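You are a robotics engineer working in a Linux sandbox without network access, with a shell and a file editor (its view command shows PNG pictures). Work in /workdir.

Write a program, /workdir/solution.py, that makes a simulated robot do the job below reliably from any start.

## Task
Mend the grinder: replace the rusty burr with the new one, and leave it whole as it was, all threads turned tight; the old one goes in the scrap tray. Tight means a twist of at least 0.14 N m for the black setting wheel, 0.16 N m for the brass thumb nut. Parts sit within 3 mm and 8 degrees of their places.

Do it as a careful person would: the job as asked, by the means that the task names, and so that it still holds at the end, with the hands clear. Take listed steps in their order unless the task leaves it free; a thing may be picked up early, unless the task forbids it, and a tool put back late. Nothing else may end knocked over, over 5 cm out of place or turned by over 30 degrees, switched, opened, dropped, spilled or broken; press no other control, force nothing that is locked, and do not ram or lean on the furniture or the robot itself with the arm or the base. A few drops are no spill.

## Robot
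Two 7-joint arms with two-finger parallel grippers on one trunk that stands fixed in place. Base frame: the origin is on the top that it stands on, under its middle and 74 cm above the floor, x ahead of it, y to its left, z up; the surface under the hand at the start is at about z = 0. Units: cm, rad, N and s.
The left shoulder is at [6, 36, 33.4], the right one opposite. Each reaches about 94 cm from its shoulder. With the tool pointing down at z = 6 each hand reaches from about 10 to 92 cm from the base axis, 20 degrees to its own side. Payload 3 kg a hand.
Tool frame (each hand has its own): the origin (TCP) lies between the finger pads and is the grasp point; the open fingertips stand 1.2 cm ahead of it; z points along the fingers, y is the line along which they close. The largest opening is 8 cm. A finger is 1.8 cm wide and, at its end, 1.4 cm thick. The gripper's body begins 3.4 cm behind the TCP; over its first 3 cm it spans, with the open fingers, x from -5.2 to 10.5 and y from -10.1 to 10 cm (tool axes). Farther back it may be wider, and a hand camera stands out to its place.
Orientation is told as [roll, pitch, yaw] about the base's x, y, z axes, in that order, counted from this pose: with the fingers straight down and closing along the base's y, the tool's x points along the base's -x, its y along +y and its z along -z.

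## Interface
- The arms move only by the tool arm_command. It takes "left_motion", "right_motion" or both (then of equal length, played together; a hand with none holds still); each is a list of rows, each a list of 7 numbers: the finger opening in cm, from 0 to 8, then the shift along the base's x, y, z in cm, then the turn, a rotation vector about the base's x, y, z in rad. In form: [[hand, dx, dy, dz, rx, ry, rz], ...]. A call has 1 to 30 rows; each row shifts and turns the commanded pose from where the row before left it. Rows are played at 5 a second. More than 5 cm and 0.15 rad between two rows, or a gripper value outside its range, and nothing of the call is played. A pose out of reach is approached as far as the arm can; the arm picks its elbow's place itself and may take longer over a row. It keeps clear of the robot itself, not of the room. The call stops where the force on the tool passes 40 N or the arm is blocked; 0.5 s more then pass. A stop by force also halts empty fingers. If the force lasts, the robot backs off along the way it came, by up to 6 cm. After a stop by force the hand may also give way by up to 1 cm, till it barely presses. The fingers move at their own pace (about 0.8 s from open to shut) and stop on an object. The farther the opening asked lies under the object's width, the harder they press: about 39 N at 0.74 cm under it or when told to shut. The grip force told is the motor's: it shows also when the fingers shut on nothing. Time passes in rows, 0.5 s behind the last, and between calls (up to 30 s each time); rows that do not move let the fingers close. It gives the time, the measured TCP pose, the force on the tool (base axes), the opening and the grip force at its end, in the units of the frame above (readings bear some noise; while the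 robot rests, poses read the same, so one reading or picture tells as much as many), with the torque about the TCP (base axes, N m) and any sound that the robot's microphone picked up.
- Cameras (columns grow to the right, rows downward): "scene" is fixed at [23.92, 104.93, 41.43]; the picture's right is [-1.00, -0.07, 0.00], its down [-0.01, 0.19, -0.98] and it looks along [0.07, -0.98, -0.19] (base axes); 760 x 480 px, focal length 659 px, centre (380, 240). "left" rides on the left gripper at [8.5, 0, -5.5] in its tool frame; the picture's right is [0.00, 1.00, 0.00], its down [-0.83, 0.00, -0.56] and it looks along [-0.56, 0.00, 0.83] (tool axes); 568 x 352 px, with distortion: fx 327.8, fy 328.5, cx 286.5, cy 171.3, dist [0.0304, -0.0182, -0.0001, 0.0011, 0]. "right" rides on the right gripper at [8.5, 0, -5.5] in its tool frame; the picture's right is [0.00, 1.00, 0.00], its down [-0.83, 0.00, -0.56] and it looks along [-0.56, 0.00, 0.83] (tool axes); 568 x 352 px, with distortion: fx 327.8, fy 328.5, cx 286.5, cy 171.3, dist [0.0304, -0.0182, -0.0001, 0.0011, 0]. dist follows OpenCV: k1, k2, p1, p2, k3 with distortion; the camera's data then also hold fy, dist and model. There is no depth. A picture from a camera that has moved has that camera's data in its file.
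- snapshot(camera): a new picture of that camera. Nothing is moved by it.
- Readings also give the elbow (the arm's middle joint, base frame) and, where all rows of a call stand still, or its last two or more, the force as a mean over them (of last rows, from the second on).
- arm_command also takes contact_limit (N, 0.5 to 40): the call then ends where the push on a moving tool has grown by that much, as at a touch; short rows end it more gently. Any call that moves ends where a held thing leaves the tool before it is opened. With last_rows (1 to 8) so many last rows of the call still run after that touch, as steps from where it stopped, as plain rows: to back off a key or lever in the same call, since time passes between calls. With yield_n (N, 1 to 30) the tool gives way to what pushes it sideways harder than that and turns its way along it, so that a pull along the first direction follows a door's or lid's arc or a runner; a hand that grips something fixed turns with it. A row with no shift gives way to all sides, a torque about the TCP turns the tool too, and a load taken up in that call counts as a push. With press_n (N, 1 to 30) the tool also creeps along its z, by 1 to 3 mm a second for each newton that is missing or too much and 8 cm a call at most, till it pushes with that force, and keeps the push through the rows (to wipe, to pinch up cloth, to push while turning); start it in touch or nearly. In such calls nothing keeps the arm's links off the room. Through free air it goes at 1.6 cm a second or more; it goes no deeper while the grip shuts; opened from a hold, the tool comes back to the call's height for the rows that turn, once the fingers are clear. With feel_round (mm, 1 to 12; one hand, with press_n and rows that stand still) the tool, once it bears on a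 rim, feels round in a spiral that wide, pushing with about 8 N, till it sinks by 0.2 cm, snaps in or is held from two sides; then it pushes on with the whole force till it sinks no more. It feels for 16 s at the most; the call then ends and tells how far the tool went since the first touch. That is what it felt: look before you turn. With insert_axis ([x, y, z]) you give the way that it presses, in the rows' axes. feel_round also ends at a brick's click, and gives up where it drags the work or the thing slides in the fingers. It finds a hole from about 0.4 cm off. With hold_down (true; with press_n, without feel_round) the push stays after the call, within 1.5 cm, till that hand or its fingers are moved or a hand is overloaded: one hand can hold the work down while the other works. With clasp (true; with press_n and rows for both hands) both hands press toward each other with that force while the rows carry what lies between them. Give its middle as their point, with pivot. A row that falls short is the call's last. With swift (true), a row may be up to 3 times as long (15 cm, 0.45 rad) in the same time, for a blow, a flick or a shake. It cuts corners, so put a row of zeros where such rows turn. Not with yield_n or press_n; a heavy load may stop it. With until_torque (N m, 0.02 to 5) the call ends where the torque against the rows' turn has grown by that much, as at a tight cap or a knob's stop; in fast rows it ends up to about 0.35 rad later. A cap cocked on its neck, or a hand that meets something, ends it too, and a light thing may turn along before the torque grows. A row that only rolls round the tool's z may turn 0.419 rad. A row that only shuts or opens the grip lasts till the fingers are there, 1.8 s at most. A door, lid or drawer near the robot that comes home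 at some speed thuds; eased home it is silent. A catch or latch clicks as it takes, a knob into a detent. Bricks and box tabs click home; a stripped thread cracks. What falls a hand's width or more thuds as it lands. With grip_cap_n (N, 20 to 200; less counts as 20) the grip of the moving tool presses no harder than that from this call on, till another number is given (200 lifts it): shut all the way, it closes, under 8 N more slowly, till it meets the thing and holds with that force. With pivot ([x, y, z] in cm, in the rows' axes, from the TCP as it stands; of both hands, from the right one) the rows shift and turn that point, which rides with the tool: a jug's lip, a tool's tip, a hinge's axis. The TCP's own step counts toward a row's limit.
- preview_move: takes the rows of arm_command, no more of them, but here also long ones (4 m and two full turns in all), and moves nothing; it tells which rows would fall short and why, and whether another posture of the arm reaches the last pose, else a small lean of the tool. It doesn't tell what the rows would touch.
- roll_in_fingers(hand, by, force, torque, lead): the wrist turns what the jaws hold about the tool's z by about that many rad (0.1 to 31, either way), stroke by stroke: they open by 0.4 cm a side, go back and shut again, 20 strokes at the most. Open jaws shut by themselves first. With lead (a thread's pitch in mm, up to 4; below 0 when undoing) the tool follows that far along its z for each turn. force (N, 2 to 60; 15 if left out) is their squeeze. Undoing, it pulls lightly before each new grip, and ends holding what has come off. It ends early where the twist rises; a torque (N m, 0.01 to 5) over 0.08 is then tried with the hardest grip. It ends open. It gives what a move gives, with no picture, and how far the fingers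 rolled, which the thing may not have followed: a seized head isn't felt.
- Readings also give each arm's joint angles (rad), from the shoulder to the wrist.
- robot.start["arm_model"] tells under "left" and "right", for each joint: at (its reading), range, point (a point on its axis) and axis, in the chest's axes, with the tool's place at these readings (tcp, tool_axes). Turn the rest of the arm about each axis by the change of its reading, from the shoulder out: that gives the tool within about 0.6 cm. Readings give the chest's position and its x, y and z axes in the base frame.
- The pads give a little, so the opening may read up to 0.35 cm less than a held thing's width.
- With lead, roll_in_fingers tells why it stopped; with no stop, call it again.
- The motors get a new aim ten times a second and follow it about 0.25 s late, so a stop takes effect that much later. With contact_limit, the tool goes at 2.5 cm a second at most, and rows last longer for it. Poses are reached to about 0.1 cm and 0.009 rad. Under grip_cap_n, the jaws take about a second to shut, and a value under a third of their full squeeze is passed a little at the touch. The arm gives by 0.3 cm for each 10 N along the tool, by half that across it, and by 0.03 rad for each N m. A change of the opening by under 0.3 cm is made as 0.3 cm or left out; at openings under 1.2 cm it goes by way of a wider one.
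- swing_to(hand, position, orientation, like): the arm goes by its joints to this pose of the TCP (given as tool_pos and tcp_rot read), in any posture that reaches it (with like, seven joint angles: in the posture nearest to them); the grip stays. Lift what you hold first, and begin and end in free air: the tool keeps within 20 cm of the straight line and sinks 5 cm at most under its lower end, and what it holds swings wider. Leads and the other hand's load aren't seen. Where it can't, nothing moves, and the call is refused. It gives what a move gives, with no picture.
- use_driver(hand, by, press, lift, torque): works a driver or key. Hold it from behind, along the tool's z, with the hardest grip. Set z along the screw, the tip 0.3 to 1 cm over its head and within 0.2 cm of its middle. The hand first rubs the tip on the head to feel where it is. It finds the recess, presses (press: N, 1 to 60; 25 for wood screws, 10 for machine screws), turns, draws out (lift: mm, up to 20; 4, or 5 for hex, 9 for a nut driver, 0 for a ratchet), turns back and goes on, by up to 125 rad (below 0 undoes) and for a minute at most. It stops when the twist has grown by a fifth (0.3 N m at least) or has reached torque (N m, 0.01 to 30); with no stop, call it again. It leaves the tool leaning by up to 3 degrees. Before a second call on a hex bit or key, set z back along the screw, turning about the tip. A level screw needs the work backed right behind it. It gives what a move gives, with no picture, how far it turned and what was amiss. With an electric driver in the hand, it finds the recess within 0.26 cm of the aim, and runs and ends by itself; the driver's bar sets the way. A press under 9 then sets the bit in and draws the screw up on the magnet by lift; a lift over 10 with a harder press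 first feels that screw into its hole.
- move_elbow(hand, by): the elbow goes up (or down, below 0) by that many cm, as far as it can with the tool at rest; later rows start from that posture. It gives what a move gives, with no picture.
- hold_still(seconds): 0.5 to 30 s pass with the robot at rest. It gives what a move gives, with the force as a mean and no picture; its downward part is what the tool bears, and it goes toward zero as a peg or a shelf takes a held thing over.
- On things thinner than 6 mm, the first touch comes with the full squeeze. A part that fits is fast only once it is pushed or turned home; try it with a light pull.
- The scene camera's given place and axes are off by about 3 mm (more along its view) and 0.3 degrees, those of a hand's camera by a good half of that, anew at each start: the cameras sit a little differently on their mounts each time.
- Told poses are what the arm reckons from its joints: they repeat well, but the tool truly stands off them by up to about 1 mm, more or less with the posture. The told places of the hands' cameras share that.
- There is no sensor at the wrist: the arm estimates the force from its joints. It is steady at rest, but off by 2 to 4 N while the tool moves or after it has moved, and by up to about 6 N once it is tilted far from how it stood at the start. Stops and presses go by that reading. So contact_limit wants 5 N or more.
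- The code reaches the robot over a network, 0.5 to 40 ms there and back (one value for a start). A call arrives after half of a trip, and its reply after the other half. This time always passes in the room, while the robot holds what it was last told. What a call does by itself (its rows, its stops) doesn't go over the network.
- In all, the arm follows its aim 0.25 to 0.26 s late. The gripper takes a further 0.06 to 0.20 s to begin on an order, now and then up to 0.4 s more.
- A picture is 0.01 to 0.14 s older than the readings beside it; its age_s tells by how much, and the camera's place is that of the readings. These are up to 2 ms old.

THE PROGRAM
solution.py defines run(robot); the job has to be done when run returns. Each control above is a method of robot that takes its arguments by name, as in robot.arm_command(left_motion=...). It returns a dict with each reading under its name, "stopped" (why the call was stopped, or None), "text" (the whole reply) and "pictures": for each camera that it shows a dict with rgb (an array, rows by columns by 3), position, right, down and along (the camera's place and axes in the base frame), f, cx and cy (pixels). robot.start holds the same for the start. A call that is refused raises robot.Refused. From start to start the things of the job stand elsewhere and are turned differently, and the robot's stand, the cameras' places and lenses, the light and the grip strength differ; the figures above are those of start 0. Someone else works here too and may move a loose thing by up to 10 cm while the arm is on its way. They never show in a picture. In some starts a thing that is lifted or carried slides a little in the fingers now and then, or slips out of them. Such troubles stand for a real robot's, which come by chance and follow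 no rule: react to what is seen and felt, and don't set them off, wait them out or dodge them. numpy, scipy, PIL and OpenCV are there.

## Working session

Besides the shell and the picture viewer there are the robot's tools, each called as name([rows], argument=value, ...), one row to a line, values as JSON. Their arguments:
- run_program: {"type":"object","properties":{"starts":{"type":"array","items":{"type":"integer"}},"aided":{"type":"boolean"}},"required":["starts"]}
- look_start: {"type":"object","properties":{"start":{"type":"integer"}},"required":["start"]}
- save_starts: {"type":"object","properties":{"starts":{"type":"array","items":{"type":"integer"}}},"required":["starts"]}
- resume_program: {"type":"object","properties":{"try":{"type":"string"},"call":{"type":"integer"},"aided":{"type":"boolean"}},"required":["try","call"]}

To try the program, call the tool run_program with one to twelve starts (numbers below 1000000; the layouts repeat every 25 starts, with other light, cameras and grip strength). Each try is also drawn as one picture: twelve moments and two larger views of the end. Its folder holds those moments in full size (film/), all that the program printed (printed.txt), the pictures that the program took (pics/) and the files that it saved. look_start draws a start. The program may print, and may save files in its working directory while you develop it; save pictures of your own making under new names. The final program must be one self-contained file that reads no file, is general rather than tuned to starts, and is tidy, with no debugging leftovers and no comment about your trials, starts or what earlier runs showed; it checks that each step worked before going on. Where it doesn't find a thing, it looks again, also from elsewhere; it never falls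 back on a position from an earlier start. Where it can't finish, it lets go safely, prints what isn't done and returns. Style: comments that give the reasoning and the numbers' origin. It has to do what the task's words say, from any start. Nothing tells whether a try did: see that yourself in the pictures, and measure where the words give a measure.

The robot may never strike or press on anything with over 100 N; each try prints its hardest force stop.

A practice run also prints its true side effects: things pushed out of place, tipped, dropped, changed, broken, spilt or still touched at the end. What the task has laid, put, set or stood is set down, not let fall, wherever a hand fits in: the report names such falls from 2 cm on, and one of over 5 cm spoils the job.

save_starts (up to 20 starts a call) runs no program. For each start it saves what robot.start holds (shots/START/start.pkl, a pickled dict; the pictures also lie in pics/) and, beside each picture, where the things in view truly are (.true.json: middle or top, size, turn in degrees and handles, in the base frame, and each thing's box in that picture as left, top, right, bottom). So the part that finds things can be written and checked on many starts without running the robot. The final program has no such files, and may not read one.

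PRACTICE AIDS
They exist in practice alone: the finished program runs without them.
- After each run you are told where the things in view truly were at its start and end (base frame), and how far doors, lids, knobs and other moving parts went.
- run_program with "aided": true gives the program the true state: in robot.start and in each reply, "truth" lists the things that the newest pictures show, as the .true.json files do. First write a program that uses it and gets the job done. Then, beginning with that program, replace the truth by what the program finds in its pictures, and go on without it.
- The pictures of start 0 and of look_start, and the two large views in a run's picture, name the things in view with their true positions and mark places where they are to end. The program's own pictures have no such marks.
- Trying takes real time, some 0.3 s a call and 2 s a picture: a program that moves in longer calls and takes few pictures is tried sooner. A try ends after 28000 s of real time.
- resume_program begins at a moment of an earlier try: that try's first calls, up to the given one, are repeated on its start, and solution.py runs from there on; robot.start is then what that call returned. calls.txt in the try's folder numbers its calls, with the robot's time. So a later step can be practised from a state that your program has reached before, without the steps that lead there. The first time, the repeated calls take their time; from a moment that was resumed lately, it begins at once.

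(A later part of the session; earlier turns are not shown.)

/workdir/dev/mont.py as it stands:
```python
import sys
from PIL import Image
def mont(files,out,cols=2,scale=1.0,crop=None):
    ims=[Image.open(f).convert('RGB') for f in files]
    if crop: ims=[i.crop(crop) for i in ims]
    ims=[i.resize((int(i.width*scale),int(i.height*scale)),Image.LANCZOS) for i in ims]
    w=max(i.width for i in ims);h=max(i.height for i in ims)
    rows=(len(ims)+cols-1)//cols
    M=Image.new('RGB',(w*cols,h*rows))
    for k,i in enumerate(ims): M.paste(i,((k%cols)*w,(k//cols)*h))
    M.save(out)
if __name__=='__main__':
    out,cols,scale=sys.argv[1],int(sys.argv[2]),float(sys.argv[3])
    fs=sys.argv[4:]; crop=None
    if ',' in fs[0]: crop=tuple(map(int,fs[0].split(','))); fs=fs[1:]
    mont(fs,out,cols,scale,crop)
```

```bash
cd /workdir; sed -n 1,300p dev/src/e_job.py
```

```text
# ------------------------------------------------------------------------------------------------
# The job
# ------------------------------------------------------------------------------------------------

HIGH = 46.0  # the hands start at up to this height, so the room is free there
YAWS = np.arange(24) * TURN / 24
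STRAIGHT_DOWN = np.radians(34)  # the lean at which a hand's camera looks straight down
TABLE_LEANS = np.radians([-20, 46])  # beyond these the camera, or the box opposite, meets the table
TRIES = 8  # for bringing one part to one place


class Job:
    def __init__(self, robot):
        self.robot = robot
        self.arms = [Arm(robot, 'left'), Arm(robot, 'right')]
        self.grinder, self.tray, self.board = Thing('grinder', BODY), Thing('scrap tray', TRAY), Thing('board', BOARD)
        self.parts = make_parts()
        self.nut, self.crank, self.wheel, self.hopper, self.rusty, self.new = self.parts
        self.table = None
        self.working = None  # the arm that is out over the table
        self.mechanic = None  # the arm that works on the stack from above

    def steps(self):
        stack = [self.nut, self.crank, self.wheel, self.hopper]
        yield 'find the things', self.survey
        for part in stack:
            yield f'take off the {part.name}', lambda part=part: self.bring(part, self.table_poses)
        yield 'put the rusty burr in the tray', lambda: self.bring(self.rusty, self.tray_poses)
        for part in [self.new] + stack[::-1]:
            yield f'put on the {part.name}', lambda part=part: self.bring(part, self.shaft_poses)
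            if part.pitch:
                yield f'tighten the {part.name}', lambda part=part: self.screw_down(part)
        yield 'check the work', self.check

    # -- where things are

    def restack(self):
        """Make the grinder's shape carry the parts that are on it, and give those their places."""
        self.grinder.shape = BODY
        for part in self.parts:
            if part.mounted:
                self.grinder.shape = self.grinder.shape.carrying(part.shape, part.seat, 0.0)
                if self.grinder.place is not None:
                    part.stand(self.grinder.place + part.seat * UP, self.grinder.yaw)

    def things(self, *but):
        """What is known to stand about."""
        loose = [part for part in self.parts if not part.mounted and all(part is not arm.load for arm in self.arms)]
        return [thing for thing in (self.grinder, self.tray, self.board, *loose)
                if thing.place is not None and thing not in but]

    def room(self, arm, opening, *but, load=None):
        points = np.vstack([thing.world(thing.shape.cloud) for thing in self.things(*but, load)] + [self.table.walls])
        balls = np.vstack([np.pad(points, ((0, 0), (0, 1))), trunk_balls(self.arms)])
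        return Room(arm, balls, opening, load)

    # -- moving about

    def travel(self, arm, goal):
        """Go up, across and down to the goal, as low as there is room; False if there is no way."""
        room = self.room(arm, arm.load.width if arm.load else arm.opening, load=arm.load)
        start = arm.pose
        low = max(start.tcp[2], goal.tcp[2])
        sweep = arm.bearing(goal.tcp) - arm.bearing(start.tcp)
        clear_of_post = arm.shoulder + 42 * heading(arm.bearing((start.tcp + goal.tcp) / 2) / 2)
        detours = [[], [Pose(goal.tcp, start.yaw + sweep, start.lean)], [Pose(start.tcp, goal.yaw - sweep, goal.lean)],
                   [Pose(clear_of_post, (start.yaw + goal.yaw) / 2)]]
        refusals = 0
        for z in np.arange(low, max(low, HIGH) + 0.1, 3.0):
            for detour in detours:
                corners = [pose.at_height(z) for pose in (start, *detour, goal)]
                hops = list(zip(corners, corners[1:]))
                if any(room.clearance(pose) < 0.9 for a, b in hops for pose in arm.arc(a, b, 2.0)):
                    continue
                legs = [arm.arc(start, corners[0])] + [arm.arc(a, b) for a, b in hops] + [arm.arc(corners[-1], goal)]
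                if z > low and any(room.clearance(pose) < 0.2 for pose in legs[-1]):
                    return False
                if not arm.can_play(sum(legs, [])):
                    refusals += 1
                    if refusals == 6:
                        return False
                    continue
                for leg in legs:
                    if not leg[-1].near(arm.pose) and not arm.play(leg):
                        raise Lost(f'the {arm.side} arm met something on its way')
                return True
        return False

    def travel_to_best(self, arm, poses, rise):
        """Go to above the first of the poses that can be reached, and give that pose."""
        for pose in poses[:12]:
            above = pose.at_height(rise(pose.tcp[2]))
            if self.travel(arm, above) and arm.can_play(arm.line(pose, 3.0)):
                return pose
        raise NoWay(f'the {arm.side} arm finds no way there')

    def swing(self, arm, stations):
        """Take an empty hand, high up, through stations given as bearing and reach from its shoulder."""
        for bearing, reach in stations:
            tcp = arm.shoulder * [1, 1, 0] + reach * heading(bearing) + (HIGH + 2) * UP
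            if not self.travel(arm, Pose(tcp, bearing)):
                raise Stuck(f'the {arm.side} arm cannot swing round')

    def rest(self, arm):
        """Swing an arm round, folded, and unfold it with its back to the grinder.

        The shoulder is much broader than deep, so that leaves the other hand the most room.
        """
        away = arm.outward * np.clip(np.pi + arm.outward * arm.bearing(self.grinder.place), 1.6, 2.4)
        self.swing(arm, [(-0.25 * arm.outward, 30), (away, 30), (away, 42)])
        arm.square_up()

    def use(self, arm):
        if arm is not self.working:
            self.rest(self.working)
            self.swing(arm, [(arm.bearing(arm.tcp), 30), (-0.25 * arm.outward, 30)])
            self.working = arm

    # -- choosing how to hold and where to put

    @staticmethod
    def ranked(arm, rated):
        """The usable ones of (merit, pose) pairs, best first; less turning of the wrist breaks ties."""
        rated = [(merit - 0.15 * abs(pose.yaw - arm.pose.yaw), pose) for merit, pose in rated if merit > -np.inf]
        return [pose for _, pose in sorted(rated, key=lambda pair: -pair[0])]

    def stroke(self, arm, part):
        """The longest range of yaws through which the hand can turn a threaded part."""
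        room = self.room(arm, part.opening, self.grinder)
        tcp = self.grinder.place + (part.seat + part.grip) * UP
        yaws = arm.middle_yaw(tcp) + np.linspace(-2.5, 2.5, 51)
        runs, count = ndimage.label([room.clearance(Pose(tcp, yaw)) > 1.0 for yaw in yaws])
        if not count:
            raise NoWay(f'there is no room to turn the {part.name}')
        return yaws[runs == np.argmax(np.bincount(runs)[1:]) + 1][[0, -1]]

    def grasps(self, arm, part, for_shaft):
        """Poses at which to grip a part, best first; for_shaft, only those with which it can go on there."""
        tcp = part.place + part.grip * UP
        if part.mounted and part.pitch:
            return [Pose(tcp, yaw) for yaw in np.linspace(*self.stroke(arm, part), 5)]
        # The palm would meet the shaft's top, so a burr goes on and off it in a leaning hand.
        lean = part.lean if part.mounted or for_shaft else 0.0
        under = self.grinder if part.mounted else self.board if 0.3 < part.place[2] < 1 else None
        room = self.room(arm, part.opening, part, under)
        rated, at_shaft = [], None
        for hold in part.holds or YAWS:
            pose = arm.make_pose(tcp, part.yaw - hold, lean)
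            merit = room.merit(pose)
            if for_shaft and merit > -np.inf:
                if part.holds or at_shaft is None:
                    part.hold(pose)
                    at_shaft = max(merit for merit, _ in self.rate_shaft(arm, part))
                merit = min(merit, at_shaft) + 0.2 * merit
            if part is self.crank:  # best squarely across the bar, with the knob away from the camera
                merit -= 4 * abs(wrap(hold, np.pi)) + 3 * (np.cos(hold) < 0)
            rated.append((merit, pose))
        return self.ranked(arm, rated)

    def seated(self, arm, part, yaw, height):
        """The pose in which the hand holds a part upright on the shaft's line, at that height."""
        lean = part.upright_lean()
        if part.holds:  # the part's own yaw counts, so the hand's follows from it
            ahead = Pose(UP, 0.0, lean).turn @ part.in_hand[1][:, 0]
            yaw = self.grinder.yaw - np.arctan2(ahead[1], ahead[0])
        return arm.make_pose(self.grinder.place + height * UP - Pose(UP, yaw, lean).turn @ part.in_hand[0], yaw, lean)

    def rate_shaft(self, arm, part):
        room = self.room(arm, part.width + 1, self.grinder, load=part)
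        poses = [self.seated(arm, part, yaw, part.seat + part.entry) for yaw in ([0.0] if part.holds else YAWS)]
        return [(min(room.merit(pose), room.merit(pose.shifted((SHAFT_TOP - part.seat - 6) * UP)) if part.lean else np.inf), pose)
                for pose in poses]

    def shaft_poses(self, arm, part):
        return self.ranked(arm, self.rate_shaft(arm, part))

    @staticmethod
    def landing(arm, part, spot, yaw, lean):
        """The pose in which the held part just touches down on a spot."""
        turn = Pose(UP, yaw, lean).turn
        offset = np.append(turn[:2] @ part.in_hand[0], (part.held_cloud() @ turn[2]).min())
        return arm.make_pose(spot - offset, yaw, lean)

    def tray_poses(self, arm, part):
        """A leaning hand is low at its back; so near the rim it leans less, and the burr rocks upright."""
        room = self.room(arm, part.width + 1, load=part)
        rated = []
        for lean in {np.clip(part.upright_lean(), 0, most) for most in (0.0, 0.3, 0.55)}:
            for yaw in self.tray.yaw + YAWS:
                pose = self.landing(arm, part, self.tray.place + 0.4 * UP, yaw, lean)
                rated.append((room.merit(pose) + lean, pose))
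        return self.ranked(arm, rated)

    def table_poses(self, arm, part, heir=None):
        """Poses that stand a part on free table near the grinder, where the heir can take it up for the shaft."""
        heir = heir or (self.mechanic if not part.lean else arm)
        spots = self.table.cells[ndimage.binary_erosion(self.table.top, iterations=4)]
        away = lambda point: np.hypot(*(spots - point).T[:2])
        scores = 0.5 * np.minimum(self.table.gap(spots), 14) - 0.25 * np.maximum(away(self.grinder.place), 19)
        for user in {arm, heir}:
            scores -= 0.4 * np.maximum(np.abs(away(user.shoulder) - 50) - 12, 0)
        # The gripper is 21 cm long: count room up to 11 cm from all that stands about, and 14 from the robot.
        bounds = [(thing.world(thing.shape.cloud.mean(0)), np.ptp(thing.shape.cloud[:, 0]) / 2, 11) for thing in self.things(part)]
        bounds += [(np.zeros(3), 7, 14)] + [(user.shoulder, 11, 14) for user in self.arms]
        for middle, radius, plenty in bounds:
            scores += np.where(away(middle) > radius + 5, 0.4 * np.minimum(away(middle) - radius, plenty), -np.inf)
        room, heirs_room = self.room(arm, part.opening, load=part), self.room(heir, part.opening, part)
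        lean = np.clip(part.upright_lean(), *TABLE_LEANS)
        rated = []
        for index in peaks(scores, spots, 40, 4.0):
            poses = [self.landing(arm, part, spots[index], yaw, lean) for yaw in YAWS]
            if part is self.crank:  # its knob needs the table under it, too
                knobs = np.array([pose.tcp + pose.turn @ part.in_hand[1] @ [9, 0, 0] for pose in poses])
                poses = [pose for pose, gap in zip(poses, self.table.gap(knobs)) if gap > 4]
            if heir is not arm or part.lean != lean:
                merits = [heirs_room.merit(heir.make_pose(spots[index] + part.grip * UP, yaw, part.lean)) for yaw in YAWS]
                scores[index] += np.sort(merits)[-3]  # with a choice of ways, as the robot may refuse some
            best = self.ranked(arm, [(room.merit(pose) + scores[index], pose) for pose in poses])
            rated += [(room.merit(pose) + scores[index], pose) for pose in best[:4:3]]
            if len(rated) >= 12:
                break
        return self.ranked(arm, rated)

    def choose(self, part, goal, barred):
        """The arm that takes a part on, its grasps, and where it puts the part.

        If no arm reaches both the part and the goal, one stands it down for the other.
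        """
        first = self.working if part.lean else self.mechanic
        arms = sorted(self.arms, key=lambda arm: arm is not first)
        for arm in arms:
            if (arm, 'take') in barred or (arm, 'put') in barred or (goal == self.shaft_poses and not part.lean and arm is not first):
                continue
            grasps = self.grasps(arm, part, goal == self.shaft_poses)
            if grasps:
                part.hold(grasps[0])
                if goal(arm, part):
                    return arm, grasps, goal
        for arm, other in (arms, arms[::-1]):
            grasps = (arm, 'take') not in barred and self.grasps(arm, part, False)
            if grasps:
                part.hold(Pose(part.place + part.grip * UP, 0.0, part.lean))
                heirs = [heir for heir in arms[::-1] if (heir, 'put') not in barred and goal(heir, part)]
                heir = self.mechanic if self.mechanic in heirs or not heirs else heirs[0]
                return arm, grasps, lambda *how: self.table_poses(*how, heir)
        raise Stuck(f'no hand can get at the {part.name}')

    # -- taking and putting

    def bring(self, part, goal):
        """Take a part from wherever it is to the goal, starting afresh when something is amiss."""
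        barred = set()  # what the robot has refused, though the rough model of the arms allows it
        for _ in range(TRIES):
            arm, grasps, target = self.choose(part, goal, barred)
            try:
                self.use(arm)
                self.take(arm, part, grasps)
                barred -= {(arm, 'take') for arm in self.arms}
                if target == self.shaft_poses:
                    self.put_on_shaft(arm, part)
                else:
                    self.set_down(arm, part, target)
                if target == goal:
                    return
            except Lost as trouble:
                print(f'{trouble}; looking again')
                if isinstance(trouble, NoWay):
                    barred.add((arm, 'put' if arm.load else 'take'))
                self.recover(part)
        raise Stuck(f'the {part.name} did not get there in {TRIES} tries')

    def recover(self, part):
        arm = self.working
        if arm.load:
            self.draw_off(arm)
            self.set_down(arm, part, self.table_poses)
        else:
            arm.open(max(arm.opening, part.opening))
            arm.shift(max(6.0, SHAFT_TOP + 4 - arm.tcp[2]) * UP)
        self.search(part)

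    def reach_for(self, arm, part, grasps):
        """Bring the open fingers round a part.  It may be moved at any time, so look till the last."""
        arm.open(part.opening)
        watched = self.grinder if part.mounted else part
        grasp = self.travel_to_best(arm, grasps, lambda z: max(z + 4, SHAFT_TOP + 4.2) if part.mounted else z + 6)
        place, yaw = part.place, part.yaw
        for rise in (arm.pose.tcp[2] - grasp.tcp[2], 0.0):
            if not rise and not arm.move(pose, 0.5, contact_limit=8):
                raise Lost(f'the fingers met something on their way to the {part.name}')
            self.see(arm, watched)
            swing = wrap(part.yaw - yaw) if part.holds else 0.0
            if apart(place, part.place) > 1.0 or abs(swing) > 0.2:
                raise Lost(f'the {part.name} has moved')
            pose = Pose(np.append(part.place[:2], grasp.tcp[2]), grasp.yaw + swing, grasp.lean)
            if rise:
                arm.move(pose.shifted(rise * UP))
        arm.settle(pose)

    def take(self, arm, part, grasps):
```

```bash
cd /workdir; sed -n 301,560p dev/src/e_job.py
```

```text
        self.reach_for(arm, part, grasps)
        if part.mounted and part.pitch:
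            self.unscrew(arm, part)
        elif abs(arm.shut(40) - part.width) > 0.35:  # the pads give by that much at most
            raise Lost(f'the fingers did not shut on the {part.name}')
        arm.load = part
        part.hold(arm)
        if part.mounted:
            part.mounted = False
            self.restack()
            self.draw_off(arm)
        else:
            arm.shift(3 * UP)
        part.follow(arm)

    def draw_off(self, arm):
        """Lift the load till it is clear of the shaft, gently, for the grinder stands loose."""
        arm.load.follow(arm)
        rise = SHAFT_TOP + 1.3 - arm.load.place[2]
        if rise <= 0 or apart(arm.load.place, self.grinder.place) > 2:
            return
        top = arm.pose.shifted(rise * UP)
        for _ in range(4):
            if arm.move(top, 0.5, contact_limit=10):
                return
            arm.shift(-0.2 * UP)
        raise Stuck(f'the {arm.load.name} sticks on the shaft')

    def set_down(self, arm, part, goal):
        pose = self.travel_to_best(arm, goal(arm, part), lambda z: z + 5)
        if goal == self.tray_poses:
            place = self.tray.place
            self.see(arm, self.tray)
            if apart(place, self.tray.place) > 1.0:
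                pose = self.travel_to_best(arm, goal(arm, part), lambda z: z + 5)
        arm.move(pose.shifted(1.2 * UP))
        # Go down by feel, as the part may have slid; a stop well above the floor is tried again.
        for _ in range(2):
            arm.move(pose.shifted(-0.5 * UP), 0.2, contact_limit=6)
            if arm.tcp[2] < pose.tcp[2] + 0.4:
                break
        part.follow(arm)
        part.stand(np.append(part.place[:2], 0.4 * (goal == self.tray_poses)), part.yaw)
        arm.open(part.width + 1.0)
        arm.shift(6 * UP)
        self.see(arm, part)

    def put_on_shaft(self, arm, part):
        self.travel_to_best(arm, self.shaft_poses(arm, part), lambda z: z + SHAFT_TOP + 1.3 - part.seat - part.entry)
        for _ in range(3):
            self.line_up(arm, part)
            if self.push_home(arm, part):
                break
            self.draw_off(arm)
        else:
            raise Lost(f'the {part.name} does not go on the shaft')
        arm.open(part.width + 1.0)
        part.mounted = True
        self.restack()
        if not part.pitch:
            arm.move(arm.pose.at_height(SHAFT_TOP + 4.2), 1.0)

    def line_up(self, arm, part):
        """Hold the load's hole 0.5 cm over the shaft, judging both in the same picture."""
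        for gap in (0.9, 0.5):
            self.see_load(arm, part)
            goal = self.seated(arm, part, arm.pose.yaw, SHAFT_TOP + gap)
            if np.linalg.norm(goal.tcp - arm.tcp) > 2.0:
                raise Lost('the grinder has moved')
            arm.settle(Pose(goal.tcp, arm.pose.yaw + wrap(goal.yaw - arm.pose.yaw), goal.lean))

    def push_home(self, arm, part):
        """Lower the load along the shaft by feel; True once it is at its height."""
        part.follow(arm)
        home = arm.tcp[2] - (part.place[2] - self.grinder.place[2] - part.seat - part.entry)
        tip = home + SHAFT_TOP - part.seat - part.entry
        for _ in range(4):
            # Short rows where it may touch, at the tip and at its seat: a stop comes 0.25 s late.
            heights = [arm.pose.tcp[2]]
            while heights[-1] > home - 0.35:
                heights.append(heights[-1] - (0.4 if home + 0.9 < heights[-1] < tip - 0.5 else 0.15))
            arm.play([arm.pose.at_height(z) for z in heights], contact_limit=6)
            if arm.tcp[2] < home + 0.3:
                return True
            arm.feel_down(3 if part.lean else 2, 6)
            if arm.tcp[2] < home + 0.15:
                return True
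        return False

    # -- threads

    def turning_range(self, arm, part):
        """The yaws between which the open hand, now round the part, can really roll."""
        ends = []
        for end in self.stroke(arm, part):
            while abs(end - arm.pose.yaw) > 0.2 and not arm.can_play(arm.line(Pose(arm.pose.tcp, end), 3.0)):
                end -= 0.2 * np.sign(end - arm.pose.yaw)
            ends.append(end)
        if ends[1] - ends[0] < 0.8:
            raise NoWay(f'there is no room to turn the {part.name}')
        return ends

    def unscrew(self, arm, part):
        """Turn a part off its thread, stroke by stroke, and end holding it."""
        first, last = self.turning_range(arm, part)
        thread = part.entry / part.pitch * TURN
        base, turned = arm.pose.tcp[2], 0.0
        height = lambda angle: base + part.entry * min(angle / thread, 1.0)
        while turned < 2 * thread:
            arm.open(part.width + 1.0)
            arm.roll(first)
            if abs(arm.shut(40) - part.width) > 0.35:
                raise Lost(f'the fingers did not shut on the {part.name}')
            turned += last - first
            arm.roll(last, height(turned) - arm.pose.tcp[2])
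            if turned > thread:
                # A 0.3 cm pull meets 7 N or more while the thread holds (the arm's give), else none.
                pull, z = arm.reading('ft_force')[2], arm.tcp[2]
                arm.shift(0.3 * UP)
                if pull - arm.reading('ft_force')[2] < 4.5 and arm.tcp[2] > z + 0.15:
                    part.place = np.append(part.place[:2], arm.tcp[2] - part.grip)
                    return
                arm.shift(-0.3 * UP)
        raise Stuck(f'the {part.name} does not come off its thread')

    def twist(self, arm, part, angle, squeeze, drop=0.0):
        """Turn a part on by an angle and give the twist at the end.

        The arm's estimate of the twist is off by up to 0.2 N m, but by the same amount as long as
        it rests; so the reading after the fingers have let go is taken from the one before.
        """
        if abs(arm.shut(squeeze) - part.width) > 0.35:
            raise Lost(f'the fingers did not shut on the {part.name}')
        arm.roll(arm.pose.yaw - angle, -drop)
        loaded = arm.reading('moment')[2]
        arm.open(part.width + 1.0)
        return loaded - arm.reading('moment')[2]

    def screw_down(self, part):
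        arm = self.mechanic
        self.see(arm, self.grinder)
        top = self.grinder.place + (part.seat + part.entry + part.grip) * UP
        arm.settle(Pose(top, arm.pose.yaw))
        last, first = self.turning_range(arm, part)
        thread = part.entry / part.pitch * TURN
        turned, squeeze, twists = 0.0, part.squeeze, []
        while True:
            # Long strokes till a turn and a half before the seat, then short ones to feel it.
            seated = len(twists) > 0
            angle = 0.25 if seated else max(min(thread - 1.5 * TURN - turned, first - last), min(1.2, first - last))
            if arm.pose.yaw - angle < last - 0.01:
                arm.roll(first)
            turned += angle
            drop = arm.pose.tcp[2] - (top[2] - part.entry * min(turned / thread + 0.1, 1.0))
            twist = self.twist(arm, part, angle, squeeze, drop)
            if seated or twist > 0.11:
                twists.append(twist)
            if len(twists) == 4 and max(twists[1:]) < 0.1:
                twists = []  # a false alarm: it runs freely again
            if sum(value > 1.5 * part.tight for value in twists) >= 2 or len(twists) > 14:
                break
            if len(twists) > 6:
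                squeeze = 60.0
            if turned > 2 * thread and not twists:
                raise Stuck(f'the {part.name} does not take its thread')
        arm.move(arm.pose.at_height(SHAFT_TOP + 4.2), 1.0)
        print(f'{part.name}: {turned / TURN:.1f} turns, twists', np.round(twists, 2))
        if max(twists) < 1.2 * part.tight:
            raise Stuck(f'the fingers slip on the {part.name} before it is tight')

    # -- looking

    def spread_out(self):
        """Raise both hands and bring each to its own side, the one with the freer way first."""
        for arm in self.arms:
            arm.opening = 8.0
            arm.move(arm.pose.at_height(HIGH))
        for arm in sorted(self.arms, key=lambda arm: -arm.outward * arm.tcp[1]):
            arm.play(arm.arc(arm.pose, Pose(np.array([30, arm.outward * 24, HIGH]), arm.outward * 0.15, 0.17)))

    def survey(self):
        self.spread_out()
        views = []
        for arm in self.arms:
            views.append(arm.look())
            arm.move(Pose(np.array([26, arm.outward * 15, 40.0]), 0.0, STRAIGHT_DOWN), 4.0)
            views.append(arm.look())
        self.read_survey(views)
        # Turning the hand needs the arm half stretched, so the one farther from the grinder works on it.
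        self.mechanic = min(self.arms, key=lambda arm: abs(apart(arm.shoulder, self.grinder.place) - 56))
        for arm in self.arms:
            if arm is not self.mechanic:
                self.rest(arm)
        self.working = self.mechanic
        self.calibrate(self.mechanic)

    def read_survey(self, views):
        self.table = Table(views)
        self.restack()
        self.grinder.shape = BODY.carrying(HOPPER, self.hopper.seat, 0.0).carrying(NUT, self.nut.seat, 0.0)
        for thing in (self.grinder, self.tray, self.board):
            find(thing, views, self.table.places(2), level_turns(TURN / 4), self.things(thing))
        self.restack()
        self.find_crank_side(views)
        find(self.new, views, grid(self.board.place, 4.5, 1.0, 0.6), [np.eye(3)], [self.grinder], 25)
        self.table.wall_in(self.things(), [(0, 0)] + [arm.shoulder for arm in self.arms])

    def find_crank_side(self, views):
        """The body looks alike from four sides; its yaw is to be that of the side with the crank."""
        place, yaws, qualities = self.grinder.place, self.grinder.yaw + np.arange(4) * TURN / 4, []
        for yaw in yaws:
            self.grinder.stand(place, yaw)
            qualities.append(fit(self.grinder, views, on_level(0.2, 0.03)))
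        self.grinder.stand(place, yaws[np.argmax(qualities)])
        self.restack()

    def calibrate(self, arm):
        """Look at the grinder from all round: the views agree only with the camera's true mount."""
        first, last = self.stroke(arm, self.nut)
        views = []
        for z, share in ((27, 0.75), (27, 0.25), (21, 1.0), (21, 0.5), (21, 0.0)):
            if self.travel(arm, Pose(self.grinder.place + z * UP, first + share * (last - first))):
                views.append(arm.look())
        self.read_calibration(arm, views)

    def check(self):
        arm = self.mechanic
        self.use(arm)
        arm.open(8.0)
        arm.shift(5 * UP)
        self.see(arm, self.grinder)

    def let_go(self):
        """Leave things safe: stand down whatever is held, and lift the hands clear."""
        for arm in self.arms:
            try:
                if arm.load:
                    self.draw_off(arm)
                    self.set_down(arm, arm.load, self.table_poses)
            except (Lost, Stuck):
                pass
            arm.open(max(arm.opening, arm.reading('width') + 1.0) if arm.reading('width') < 7 else 8.0)
            if arm.tcp[2] < 25:
                arm.move(arm.pose.at_height(25.0))


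def run(robot):
    job = Job(robot)
    steps = list(job.steps())
    for done, (_, step) in enumerate(steps):
        try:
            step()
        except (Lost, Stuck, robot.Refused) as trouble:
            job.let_go()
            print(f'Stopped: {trouble}.  Not done: ' + '; '.join(name for name, _ in steps[done:]) + '.')
            return
    print('The grinder is mended.')
```

```bash
cd /workdir; cat dev/aid.py dev/mock.py dev/mocks.sh dev/dbg.py dev/data.py dev/vt.py; cat summary.txt | cut -c1-220 | head -30
```

```text
# ======================= practice only: truth in place of vision =======================
import pickle, time, traceback
NAMES = {'grinder': 'grinder body', 'scrap tray': 'scrap tray', 'board': 'spares board', 'thumb nut': 'brass thumb nut', 'crank': 'crank',
         'setting wheel': 'black setting wheel', 'hopper': 'brass hopper', 'rusty burr': 'rusty burr', 'new burr': 'new burr'}
TRUTH = {}
LOG = []
DIAG = []
shout = print
def print(*a): DIAG.append(' '.join(map(str, a)))
class Spy:
    def __init__(s, robot):
        s.r = robot; s.start = robot.start; s.Refused = robot.Refused; s.n = 0; s.job = None; s.tag = ''; s.t = 0
        s.note(robot.start)
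    def note(s, r):
        for t in r.get('truth', []):
            TRUTH[t['name']] = dict(t, n=s.n)
    def __getattr__(s, name):
        f = getattr(s.r, name)
        def call(**kw):
            r = f(**kw); s.n += 1; s.note(r); s.t = r.get('time_s', s.t)
            e = dict(n=s.n, call=name, tag=s.tag, why=[f.name for f in traceback.extract_stack()[-7:-1]], kw=kw, reply={k: v for k, v in r.items() if k not in ('pictures', 'text')})
            if 'pictures' in r:
                e['cam'] = {c: {k: v for k, v in p.items() if k != 'rgb'} for c, p in r['pictures'].items()}
            j = s.job
            if j:
                e['arms'] = {a.side: dict(aim=a.aim, tcp=a.tcp, turn=a.turn, width=a.reading('width'), load=a.load and a.load.name, in_hand=a.load and a.load.in_hand, mount=a.mount.copy(), yaw=a.pose.yaw, lean=a.pose.lean) for a in j.arms}
                e['belief'] = {t.name: (t.place, t.turn, getattr(t, 'mounted', None)) for t in (j.grinder, j.tray, j.board, *j.parts)}
            LOG.append(e)
            if name == 'preview_move':
                for k in r:
                    if 'fall short' in k: DIAG.append(f'   preview {s.n} {s.tag} {r[k][:130]}')
            if name == 'arm_command':
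                for k in r:
                    if 'out of reach' in k or 'sound' in k or 'heard' in k: DIAG.append(f'   call {s.n} {s.tag} {k} {str(r[k])[:120]}')
                if r['stopped'] and 'as much as was asked' not in r['stopped']: DIAG.append(f"   stop {s.n} {s.tag} {r['stopped'][:90]}")
            return r
        return call

def true_pose(thing):
    t = TRUTH.get(NAMES[thing.name])
    if t is None: return None
    c = np.array(t['centre'], float); yaw = np.radians(t['yaw'])
    if thing.name == 'crank': c = c - 3.585 * heading(yaw)
    c[2] = t['foot_top_z'][0]
    if thing.name == 'crank' and t['tilt'] < 6: c[2] = t['centre'][2] - 2.0 + 3.585 * np.sin(np.radians(t['tilt'])) * (c[2] > 5)
    return c, yaw, t['tilt']

class Aided(Job):
    def place_true(self, thing):
        c, yaw, tilt = true_pose(thing)
        thing.stand(c, yaw)
        if thing is self.grinder: self.restack()
        return tilt
    def read_calibration(self, arm, views):
        self.place_true(self.grinder)
    def see(self, arm, thing):
        arm.look()
        c, yaw, tilt = true_pose(thing)
        if apart(c, thing.place) > 1.5 or tilt > 10: raise Lost(f'the {thing.name} is not where it was')
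        self.place_true(thing)
    def see_load(self, arm, part):
        arm.look()
        part.follow(arm)
        c, yaw, tilt = true_pose(part)
        self.place_true(self.grinder)
        if np.linalg.norm(c - part.place) > 0.27 or tilt > 4:
            print('   slid', np.round(c - part.place, 2), tilt)
            raise Lost(f'the {part.name} has slid')
        part.stand(c, yaw); part.hold(arm)
    def search(self, part):
        arm = self.working
        for k, d in enumerate(([0, 0], [8, 0], [-8, 8], [-8, -8], [20, 0], [0, 20], [0, -20])):
            self.travel(arm, arm.make_pose([part.place[0] + d[0], part.place[1] + d[1], 26], arm.middle_yaw(part.place) + 0.7 * (-1) ** k, STRAIGHT_DOWN))
            arm.look()
            if k and TRUTH[NAMES[part.name]]['n'] == self.robot.n: break
        self.place_true(self.grinder)
        if part.mounted: return
        old = part.place
        tilt = self.place_true(part)
        print('   found', part.name, 'was', np.round(old, 1), TRUTH[NAMES[part.name]])
        if apart(part.place, self.grinder.place) < 0.5 and tilt < 10 and abs(part.place[2] - part.seat) < 1: part.mounted = True; self.restack()
        elif tilt > 10 or part.place[2] > 1 or part.place[2] < -1:
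            for k in range(3):
                if self.travel(arm, arm.make_pose([*part.place[:2], part.place[2] + 14], arm.middle_yaw(part.place) + 1.3 * (k - 1), 0.3)): arm.look()
            raise Stuck('fallen')

JOB = Aided
def run(robot):
    spy = Spy(robot); job = JOB(spy); spy.job = job
    t0 = time.process_time()
    try:
        for name, step in job.steps():
            spy.tag = name
            step()
            print(name, 'ok t=%.0f call %d' % (spy.t, spy.n), job.working.side[0])
        end = 'DONE cpu %.0f' % (time.process_time() - t0)
    except (Lost, Stuck, robot.Refused) as trouble:
        end = f'STOPPED {spy.tag}: {trouble}'
        job.let_go()
    except Exception:
        end = 'CRASH ' + traceback.format_exc()[-300:]; print(traceback.format_exc())
    print(end); shout(end)
    pickle.dump(LOG, open('log.pkl', 'wb'))
    open('diag.txt', 'w').write('\n'.join(DIAG) + '\n')
"""Kinematic stand-in for the robot, to exercise the planner: python3 mock.py start..."""
import sys, pickle, json, glob, importlib.util, numpy as np, time, os
from scipy.spatial.transform import Rotation as Rot
spec = importlib.util.spec_from_file_location('sol', '/workdir/solution.py'); S = importlib.util.module_from_spec(spec); sys.modules['sol']=S; spec.loader.exec_module(S)
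os.chdir('/tmp')
sys.path.insert(0, '/workdir/dev'); from data import load
class Mock:
    class Refused(Exception): pass
    def __init__(s, n):
        s.start = pickle.load(open(f'/workdir/shots/{n % 25}/start.pkl', 'rb')); s.T = {}
        s.D = load(sorted(glob.glob(f'/workdir/runs/0[2-9]*_start{n}'))[0]); s.k = 0
        for f in glob.glob(f'/workdir/shots/{n % 25}/pics/*.true.json'):
            for t in json.load(open(f))['things']: s.T[t['name']] = t
        s.T.update(s.D[-1]['truth'])
        if 'scrap tray' not in s.T: s.T['scrap tray'] = dict(name='scrap tray', centre=s.T['scrap']['top'], yaw=s.T['scrap']['yaw'], tilt=0, foot_top_z=[0, 2.2])
        g = s.T['grinder body']; s.g = np.array(g['centre'][:2]); s.P = {}
        for p in S.make_parts():
            if p.mounted: p.stand([*s.g, p.seat], np.radians(g['yaw']))
            else: p.stand([*s.T['new burr']['centre'][:2], 0.6], 0)
            p.ang = 0.0; s.P[p.name] = p
        s.A = {h: dict(p=np.array(s.start[h + '_tool_pos']), R=Rot.from_euler('xyz', s.start[h + '_tcp_rot']).as_matrix() @ S.TOOL_DOWN, w=8.0, held=None, M=0, F=0) for h in ('left', 'right')}
        s.t = 0
    def reply(s, stopped=None):
        r = dict(stopped=stopped, time_s=s.t)
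        for h, a in s.A.items():
            r.update({h + '_tool_pos': list(a['p']), h + '_tcp_rot': list(Rot.from_matrix(a['R'] @ S.TOOL_DOWN).as_euler('xyz')), h + '_width': a['w'], h + '_joint angles': [0] * 7, h + '_moment': [0, 0, a['M']], h + '_ft_force': [0, 0, a['F']]})
        for p in s.P.values():
            c = p.place + (3.585 * S.heading(p.yaw) + [0, 0, 2] if p.name == 'crank' else 0)
            s.T[S.NAMES[p.name]] = dict(name=S.NAMES[p.name], centre=list(c), yaw=np.degrees(p.yaw), tilt=0, foot_top_z=[p.place[2], 0])
        r['truth'] = list(s.T.values()); return r
    def snapshot(s, camera):
        s.k += 1; return dict(truth=s.reply()['truth'], pictures={camera: s.D[s.k - 1]['pic'] if s.k <= 4 else {}})
    def swing_to(s, **kw): return s.reply()
    def preview_move(s, **kw): return {}
    def arm_command(s, **kw):
        h = 'left' if 'left_motion' in kw else 'right'; a = s.A[h]; rows = np.array(kw[h + '_motion']); assert len(rows) <= 30
        s.t += 0.5
        for r in rows:
            s.t += 0.2
            assert np.linalg.norm(r[1:4]) <= 5 and (np.linalg.norm(r[4:]) <= 0.15 or (abs(r[6]) <= .419 and not r[4:6].any())), r
            if r[0] > 0: s.t += 0.6 * (a['w'] != r[0]); a.update(w=r[0], held=None, M=0)
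            elif not a['held']:
                s.t += 0.8; p = min(s.P.values(), key=lambda p: np.linalg.norm(p.place + p.grip * S.UP - a['p']))
                if np.linalg.norm(p.place + p.grip * S.UP - a['p']) < 1: a.update(w=p.width, held=p)
                else: a['w'] = 0
            dR = Rot.from_rotvec(r[4:]).as_matrix(); p = a['held']; old = a['p']
            a['p'] = a['p'] + r[1:4]; a['R'] = dR @ a['R']
            if p:
                p.place = a['p'] + dR @ (p.place - old); p.turn = dR @ p.turn
                on = S.apart(p.place, s.g) < 0.3
                if on and p.pitch and p.place[2] < p.seat + p.entry + 0.25:
                    full = p.entry / p.pitch * S.TURN
                    p.ang = np.clip(p.ang + r[6], -1, full); a['M'] = 0.3 * max(0, -p.ang)
                    if p.ang < full: p.place[2] = p.seat + p.entry * p.ang / full
                floor = (p.seat + p.entry * (p.ang > 1) if on else 0.4 if S.apart(p.place, s.T['scrap tray']['centre']) < 5 else 0)
                if 'contact_limit' in kw and r[3] < 0 and p.place[2] < floor:
                    a['p'][2] += floor - p.place[2]; p.place[2] = floor
                    return s.reply('as much as was asked')
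        return s.reply()
_View = S.View
S.View = lambda pic, arm: _View(pic, arm) if pic else None
if __name__ == '__main__':
    import io, contextlib
    for n in map(int, sys.argv[1:]):
        S.TRUTH.clear(); S.LOG.clear(); S.DIAG.clear(); m = Mock(n); buf = io.StringIO()
        with contextlib.redirect_stdout(buf): S.run(m)
        out = list(S.DIAG)
        arms = ''.join(l.split()[-1] for l in out if ' ok t=' in l)
        parks = {}
        for e in S.LOG:
            for k, v in e.get('belief', {}).items():
                if v[0] is not None and abs(v[0][2]) < 0.01 and k not in ('grinder', 'scrap tray', 'board'): parks[k[:7]] = np.round(v[0][:2]).astype(int).tolist()
        zmax = {}
        for e in S.LOG:
            for a in e.get('arms', {}).values():
                if a['load']: zmax[a['load'][:7]] = max(zmax.get(a['load'][:7], 0), int(a['tcp'][2]))
        print(n, 'g', m.g, arms, out[-1].replace('\n',' ')[-110:], 't', int(m.t), 'calls', len(S.LOG), parks, list(zmax.values()))
        msgs = []
        for l in out[:-1]:
            if ' ok t=' not in l and 'twists' not in l and 'Traceback' not in l and 'found' not in l: msgs.append(l[:22])
        if msgs: print('    ', msgs[:5])
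#!/bin/bash
cd /workdir; a=("$@"); h=$(( (${#a[@]}+1)/2 ))
OMP_NUM_THREADS=1 python3 dev/mock.py "${a[@]:0:$h}" > /tmp/o1 2>&1 & OMP_NUM_THREADS=1 python3 dev/mock.py "${a[@]:$h}" > /tmp/o2 2>&1; wait; cat /tmp/o1 /tmp/o2 | cut -c1-300 | head -40
import sys; sys.path.insert(0,'/workdir/dev')
from mock import *
np.set_printoptions(precision=1,suppress=True,linewidth=200)
def upto(n,name):
    S.TRUTH.clear(); m=Mock(n); spy=S.Spy(m); j=S.Aided(spy); spy.job=j
    for nm,step in j.steps():
        if nm==name: return j
        step()
"""Loads the pictures of a run with their camera data, truth and the arm's state."""
import pickle, glob, os, numpy as np, cv2
def load(run):
    L = pickle.load(open(f'{run}/log.pkl', 'rb')); out = []; truth = {}
    files = sorted(f for f in glob.glob(f'{run}/pics/*.png') if not os.path.basename(f).startswith('000_'))
    files.sort(key=lambda f: int(os.path.basename(f).split('_')[0]))
    snaps = [e for e in L if e['call'] == 'snapshot']
    for e, f in zip(snaps, files):
        side = e['kw']['camera']; assert side in f, (f, side)
        pic = dict(e['cam'][side], rgb=cv2.imread(f)[..., ::-1].copy())
        now = {t['name']: t for t in e['reply'].get('truth', [])}
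        truth = {**truth, **now}
        out.append(dict(file=f, side=side, pic=pic, now=now, truth=truth, arm=e['arms'][side], tag=e['tag'], belief=e['belief'], n=e['n'], why=e.get('why')))
    return out
"""Helpers for trying the vision on stored pictures."""
import sys, importlib.util, subprocess, glob, numpy as np, cv2
sys.path.insert(0, '/workdir/dev')
from data import load
src = ''.join(open(f).read() for f in sorted(glob.glob('/workdir/dev/src/[a-z]*_*.py'), key=lambda f: f.split('/')[-1].split('_')[0]))
open('/tmp/sol_vt.py', 'w').write(src)
spec = importlib.util.spec_from_file_location('sol', '/tmp/sol_vt.py'); S = importlib.util.module_from_spec(spec); sys.modules['sol'] = S; spec.loader.exec_module(S)
np.set_printoptions(precision=2, suppress=True, linewidth=220)
NAMES = {'grinder': 'grinder body', 'scrap tray': 'scrap tray', 'board': 'spares board', 'thumb nut': 'brass thumb nut', 'crank': 'crank',
         'setting wheel': 'black setting wheel', 'hopper': 'brass hopper', 'rusty burr': 'rusty burr', 'new burr': 'new burr'}
class FakeArm:
    def __init__(s, side): s.side = side; s.mount = np.zeros(6); s.cast = None
    def reading(s, k): return s.width
def views(D, arms=None):
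    arms = arms or {h: FakeArm(h) for h in ('left', 'right')}; out = []
    for d in D:
        a = arms[d['side']]; a.tcp, a.turn, a.width = d['arm']['tcp'], d['arm']['turn'], d['arm']['width']
        v = S.View(d['pic'], a); v.d = d; out.append(v)
    return out
def things(truth):
    T = {t.name: t for t in (S.Thing('grinder', S.BODY), S.Thing('scrap tray', S.TRAY), S.Thing('board', S.BOARD), *S.make_parts())}
    for k in list(T):
        t = truth.get(NAMES[k])
        if t is None: del T[k]; continue
        c = np.array(t['centre'], float); yaw = np.radians(t['yaw'])
        if k == 'crank': c -= 3.585 * S.heading(yaw)
        c[2] = t['foot_top_z'][0]; T[k].stand(c, yaw); T[k].tilt = t['tilt']
    return T
PAL = dict(wood=(150, 100, 50), brass=(255, 220, 0), rust=(255, 0, 0), blue=(0, 0, 255), grey=(170, 170, 170), dark=(60, 60, 60), glare=(255, 255, 255))
def classes(v):
    im = np.zeros(v.rgb.shape, np.uint8); im[:] = (0, 120, 0)
    for k, c in PAL.items(): im[v.colours[k] > .5] = c
    return im
def overlay(v, th, others=(), z=1, crop=None, img=None):
    im = cv2.resize((v.rgb if img is None else img).astype(np.uint8), None, fx=z, fy=z, interpolation=cv2.INTER_CUBIC)
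    P, N = v.outline(th, others); px = v.project(P); e = v.edge_strength(px, N)
    for p, s in zip((px + .5) * z - .5, e):
        cv2.circle(im, tuple(np.round(p * 16).astype(int)), 16 if z > 1.5 else 10, (0, 255, 0) if s > .4 else (255, 0, 255), -1, cv2.LINE_AA, 4)
    if crop is not None:
        c = (v.project(th.world(th.shape.cloud.mean(0))) * z).astype(int)
        im = cv2.copyMakeBorder(im, crop, crop, crop, crop, cv2.BORDER_CONSTANT); c = np.clip(c, 0, np.array(im.shape[1::-1]) - 2 * crop)
        im = im[c[1]:c[1] + 2 * crop, c[0]:c[0] + 2 * crop]
    return im
def sheet(ims, cols, out='/workdir/v/m1.png', scale=1):
    h, w = max(i.shape[0] for i in ims), max(i.shape[1] for i in ims); M = np.zeros((h * -(-len(ims) // cols), w * cols, 3), np.uint8)
    for k, i in enumerate(ims): M[k // cols * h:k // cols * h + i.shape[0], k % cols * w:k % cols * w + i.shape[1]] = i
    if scale != 1: M = cv2.resize(M, None, fx=scale, fy=scale, interpolation=cv2.INTER_AREA)
    cv2.imwrite(out, M[..., ::-1])
def stacked(T, names=None):
    g = T['grinder']; sh = S.BODY
    for k, p in T.items():
        if isinstance(p, S.Part) and S.apart(p.place, g.place) < .4 and abs(p.place[2] - p.seat) < .25: sh = sh.carrying(p.shape, p.seat, p.yaw - g.yaw)
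    g.shape = sh; return g
-- 0 L [42.92, 51.67, 37.66] R [47.89, 7.51, 41.16] cam [ 23.92 104.93  41.43] [ 0.0677 -0.9802 -0.1862] 659.4
    grinder body [27.8, 21.3, 8.3] [12.0, 12.0, 16.6] -150.0
    new burr [52.1, 23.2, 1.9] [3.3, 3.3, 2.6] -162.0
    brass hopper [27.8, 21.3, 10.0] [5.7, 5.7, 5.9] -150.0
    crank [24.7, 19.5, 16.3] [9.3, 2.4, 4.0] -150.0
    black setting wheel [27.8, 21.3, 13.7] [3.1, 3.1, 1.3] -150.0
    brass thumb nut [27.8, 21.3, 16.4] [2.5, 2.5, 1.7] -150.0
    scrap [18.2, -8.4, 0.4] [10.4, 10.4] -134.0
    spice grinder leaflet [56.0, 0.4, 13.3] [42.0, 19.3, 26.5] -130.0
    coffee maker lid [78.6, -11.9, 39.9] None None
    capsule coffee maker [73.5, -16.9, 28.5] [12.4, 30.0, 23.0] 135.0
    coffee maker water tank [66.6, -23.9, 27.7] [9.6, 9.2, 17.0] 135.0
    spares board [51.2, 25.5, 0.5] [10.0, 10.0, 0.9] -144.0
-- 1 L [51.78, 6.6, 41.18] R [46.35, -45.34, 36.08] cam [-46.05  -1.81  39.01] [ 0.966  -0.1292 -0.2238] 532.9
    grinder body [27.5, -7.2, 8.3] [12.0, 12.0, 16.6] -39.0
    new burr [11.5, 5.5, 1.9] [3.3, 3.3, 2.6] -62.0
    brass hopper [27.5, -7.2, 10.0] [5.7, 5.7, 5.9] -39.0
    crank [30.4, -9.5, 16.3] [9.3, 2.4, 4.0] -39.0
    black setting wheel [27.5, -7.2, 13.7] [3.1, 3.1, 1.3] -39.0
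    brass thumb nut [27.5, -7.2, 16.4] [2.5, 2.5, 1.7] -39.0
    scrap [53.4, -27.3, 0.4] [10.4, 10.4] -39.0
    coffee maker brew button [59.0, 27.2, 37.2] None None
    coffee maker water tank [66.3, 24.2, 27.7] [9.6, 9.2, 17.0] -135.0
    coffee maker lid [54.4, 36.2, 39.9] None None
    capsule coffee maker [59.4, 31.1, 28.5] [12.4, 30.0, 23.0] -135.0
    spice grinder leaflet [51.6, 3.9, 13.3] [42.0, 19.3, 26.5] -42.0
    capsule coffee maker socket switch [81.7, 17.8, 30.9] None None
    capsule coffee maker plug [83.0, 20.2, 27.5] [4.7, 4.5, 2.2] -135.0
    capsule coffee maker cord [78.0, 20.0, 18.9] None None
    scrap tray [53.4, -27.3, 1.1] [11.0, 11.0, 2.2] -39.0
```

```bash
cd /workdir; ls runs | tail -20; ls runs/*_start49/pics | head; python3 dev/mont.py v/m1.png 2 1 $(ls runs/*_start49/pics/00[1-4]*.png); grep -A16 -- '-- 24 ' summary.txt | cut -c1-110
```

```text
013_start4
013_start6
014_start0
015_start0
016_start0
017_start0
018_start0
019_start0
020_start25
020_start26
020_start28
020_start30
020_start33
020_start35
020_start38
020_start39
020_start42
020_start44
020_start45
020_start49
000_left.json
000_left.png
000_right.json
000_right.png
000_scene.json
000_scene.png
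006_left.json
006_left.png
008_left.json
008_left.png
-- 24 L [47.81, -8.11, 38.92] R [42.69, -45.37, 45.65] cam [  16.8  -104.56   56.19] [ 0.0835  0.9182 -0.3872]
    grinder body [18.9, -23.8, 8.3] [12.0, 12.0, 16.6] -47.0
    new burr [17.3, 6.5, 1.9] [3.3, 3.3, 2.6] 90.0
    brass hopper [18.9, -23.8, 10.0] [5.7, 5.7, 5.9] -47.0
    crank [21.4, -26.4, 16.3] [9.3, 2.4, 4.0] -47.0
    black setting wheel [18.9, -23.8, 13.7] [3.1, 3.1, 1.3] -47.0
    brass thumb nut [18.9, -23.8, 16.4] [2.5, 2.5, 1.7] -47.0
    scrap [51.7, -32.7, 0.4] [10.4, 10.4] -44.0
    spice grinder leaflet [55.2, -7.1, 13.3] [42.0, 19.3, 26.5] -51.0
    coffee maker water tank [66.3, 17.1, 27.7] [9.6, 9.2, 17.0] -135.0
    capsule coffee maker [59.4, 24.0, 28.5] [12.4, 30.0, 23.0] -135.0
    coffee maker lid [54.3, 29.1, 39.9] None None
    capsule coffee maker cord [78.0, 12.9, 18.9] None Nonels: cannot access 'runs/*_start49/pics/00[1-4]*.png': No such file or directory
Traceback (most recent call last):
  File "/workdir/dev/mont.py", line 15, in <module>
    if ',' in fs[0]: crop=tuple(map(int,fs[0].split(','))); fs=fs[1:]
              ~~^^^
IndexError: list index out of range
```

```bash
cd /workdir; ls runs/020_start49/pics/; python3 dev/mont.py v/m1.png 3 1 $(ls runs/020_start49/pics/*.png | head -9)
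```

```text
000_left.json
000_left.png
000_right.json
000_right.png
000_scene.json
000_scene.png
006_left.json
006_left.png
008_left.json
008_left.png
009_right.json
009_right.png
011_right.json
011_right.png
```

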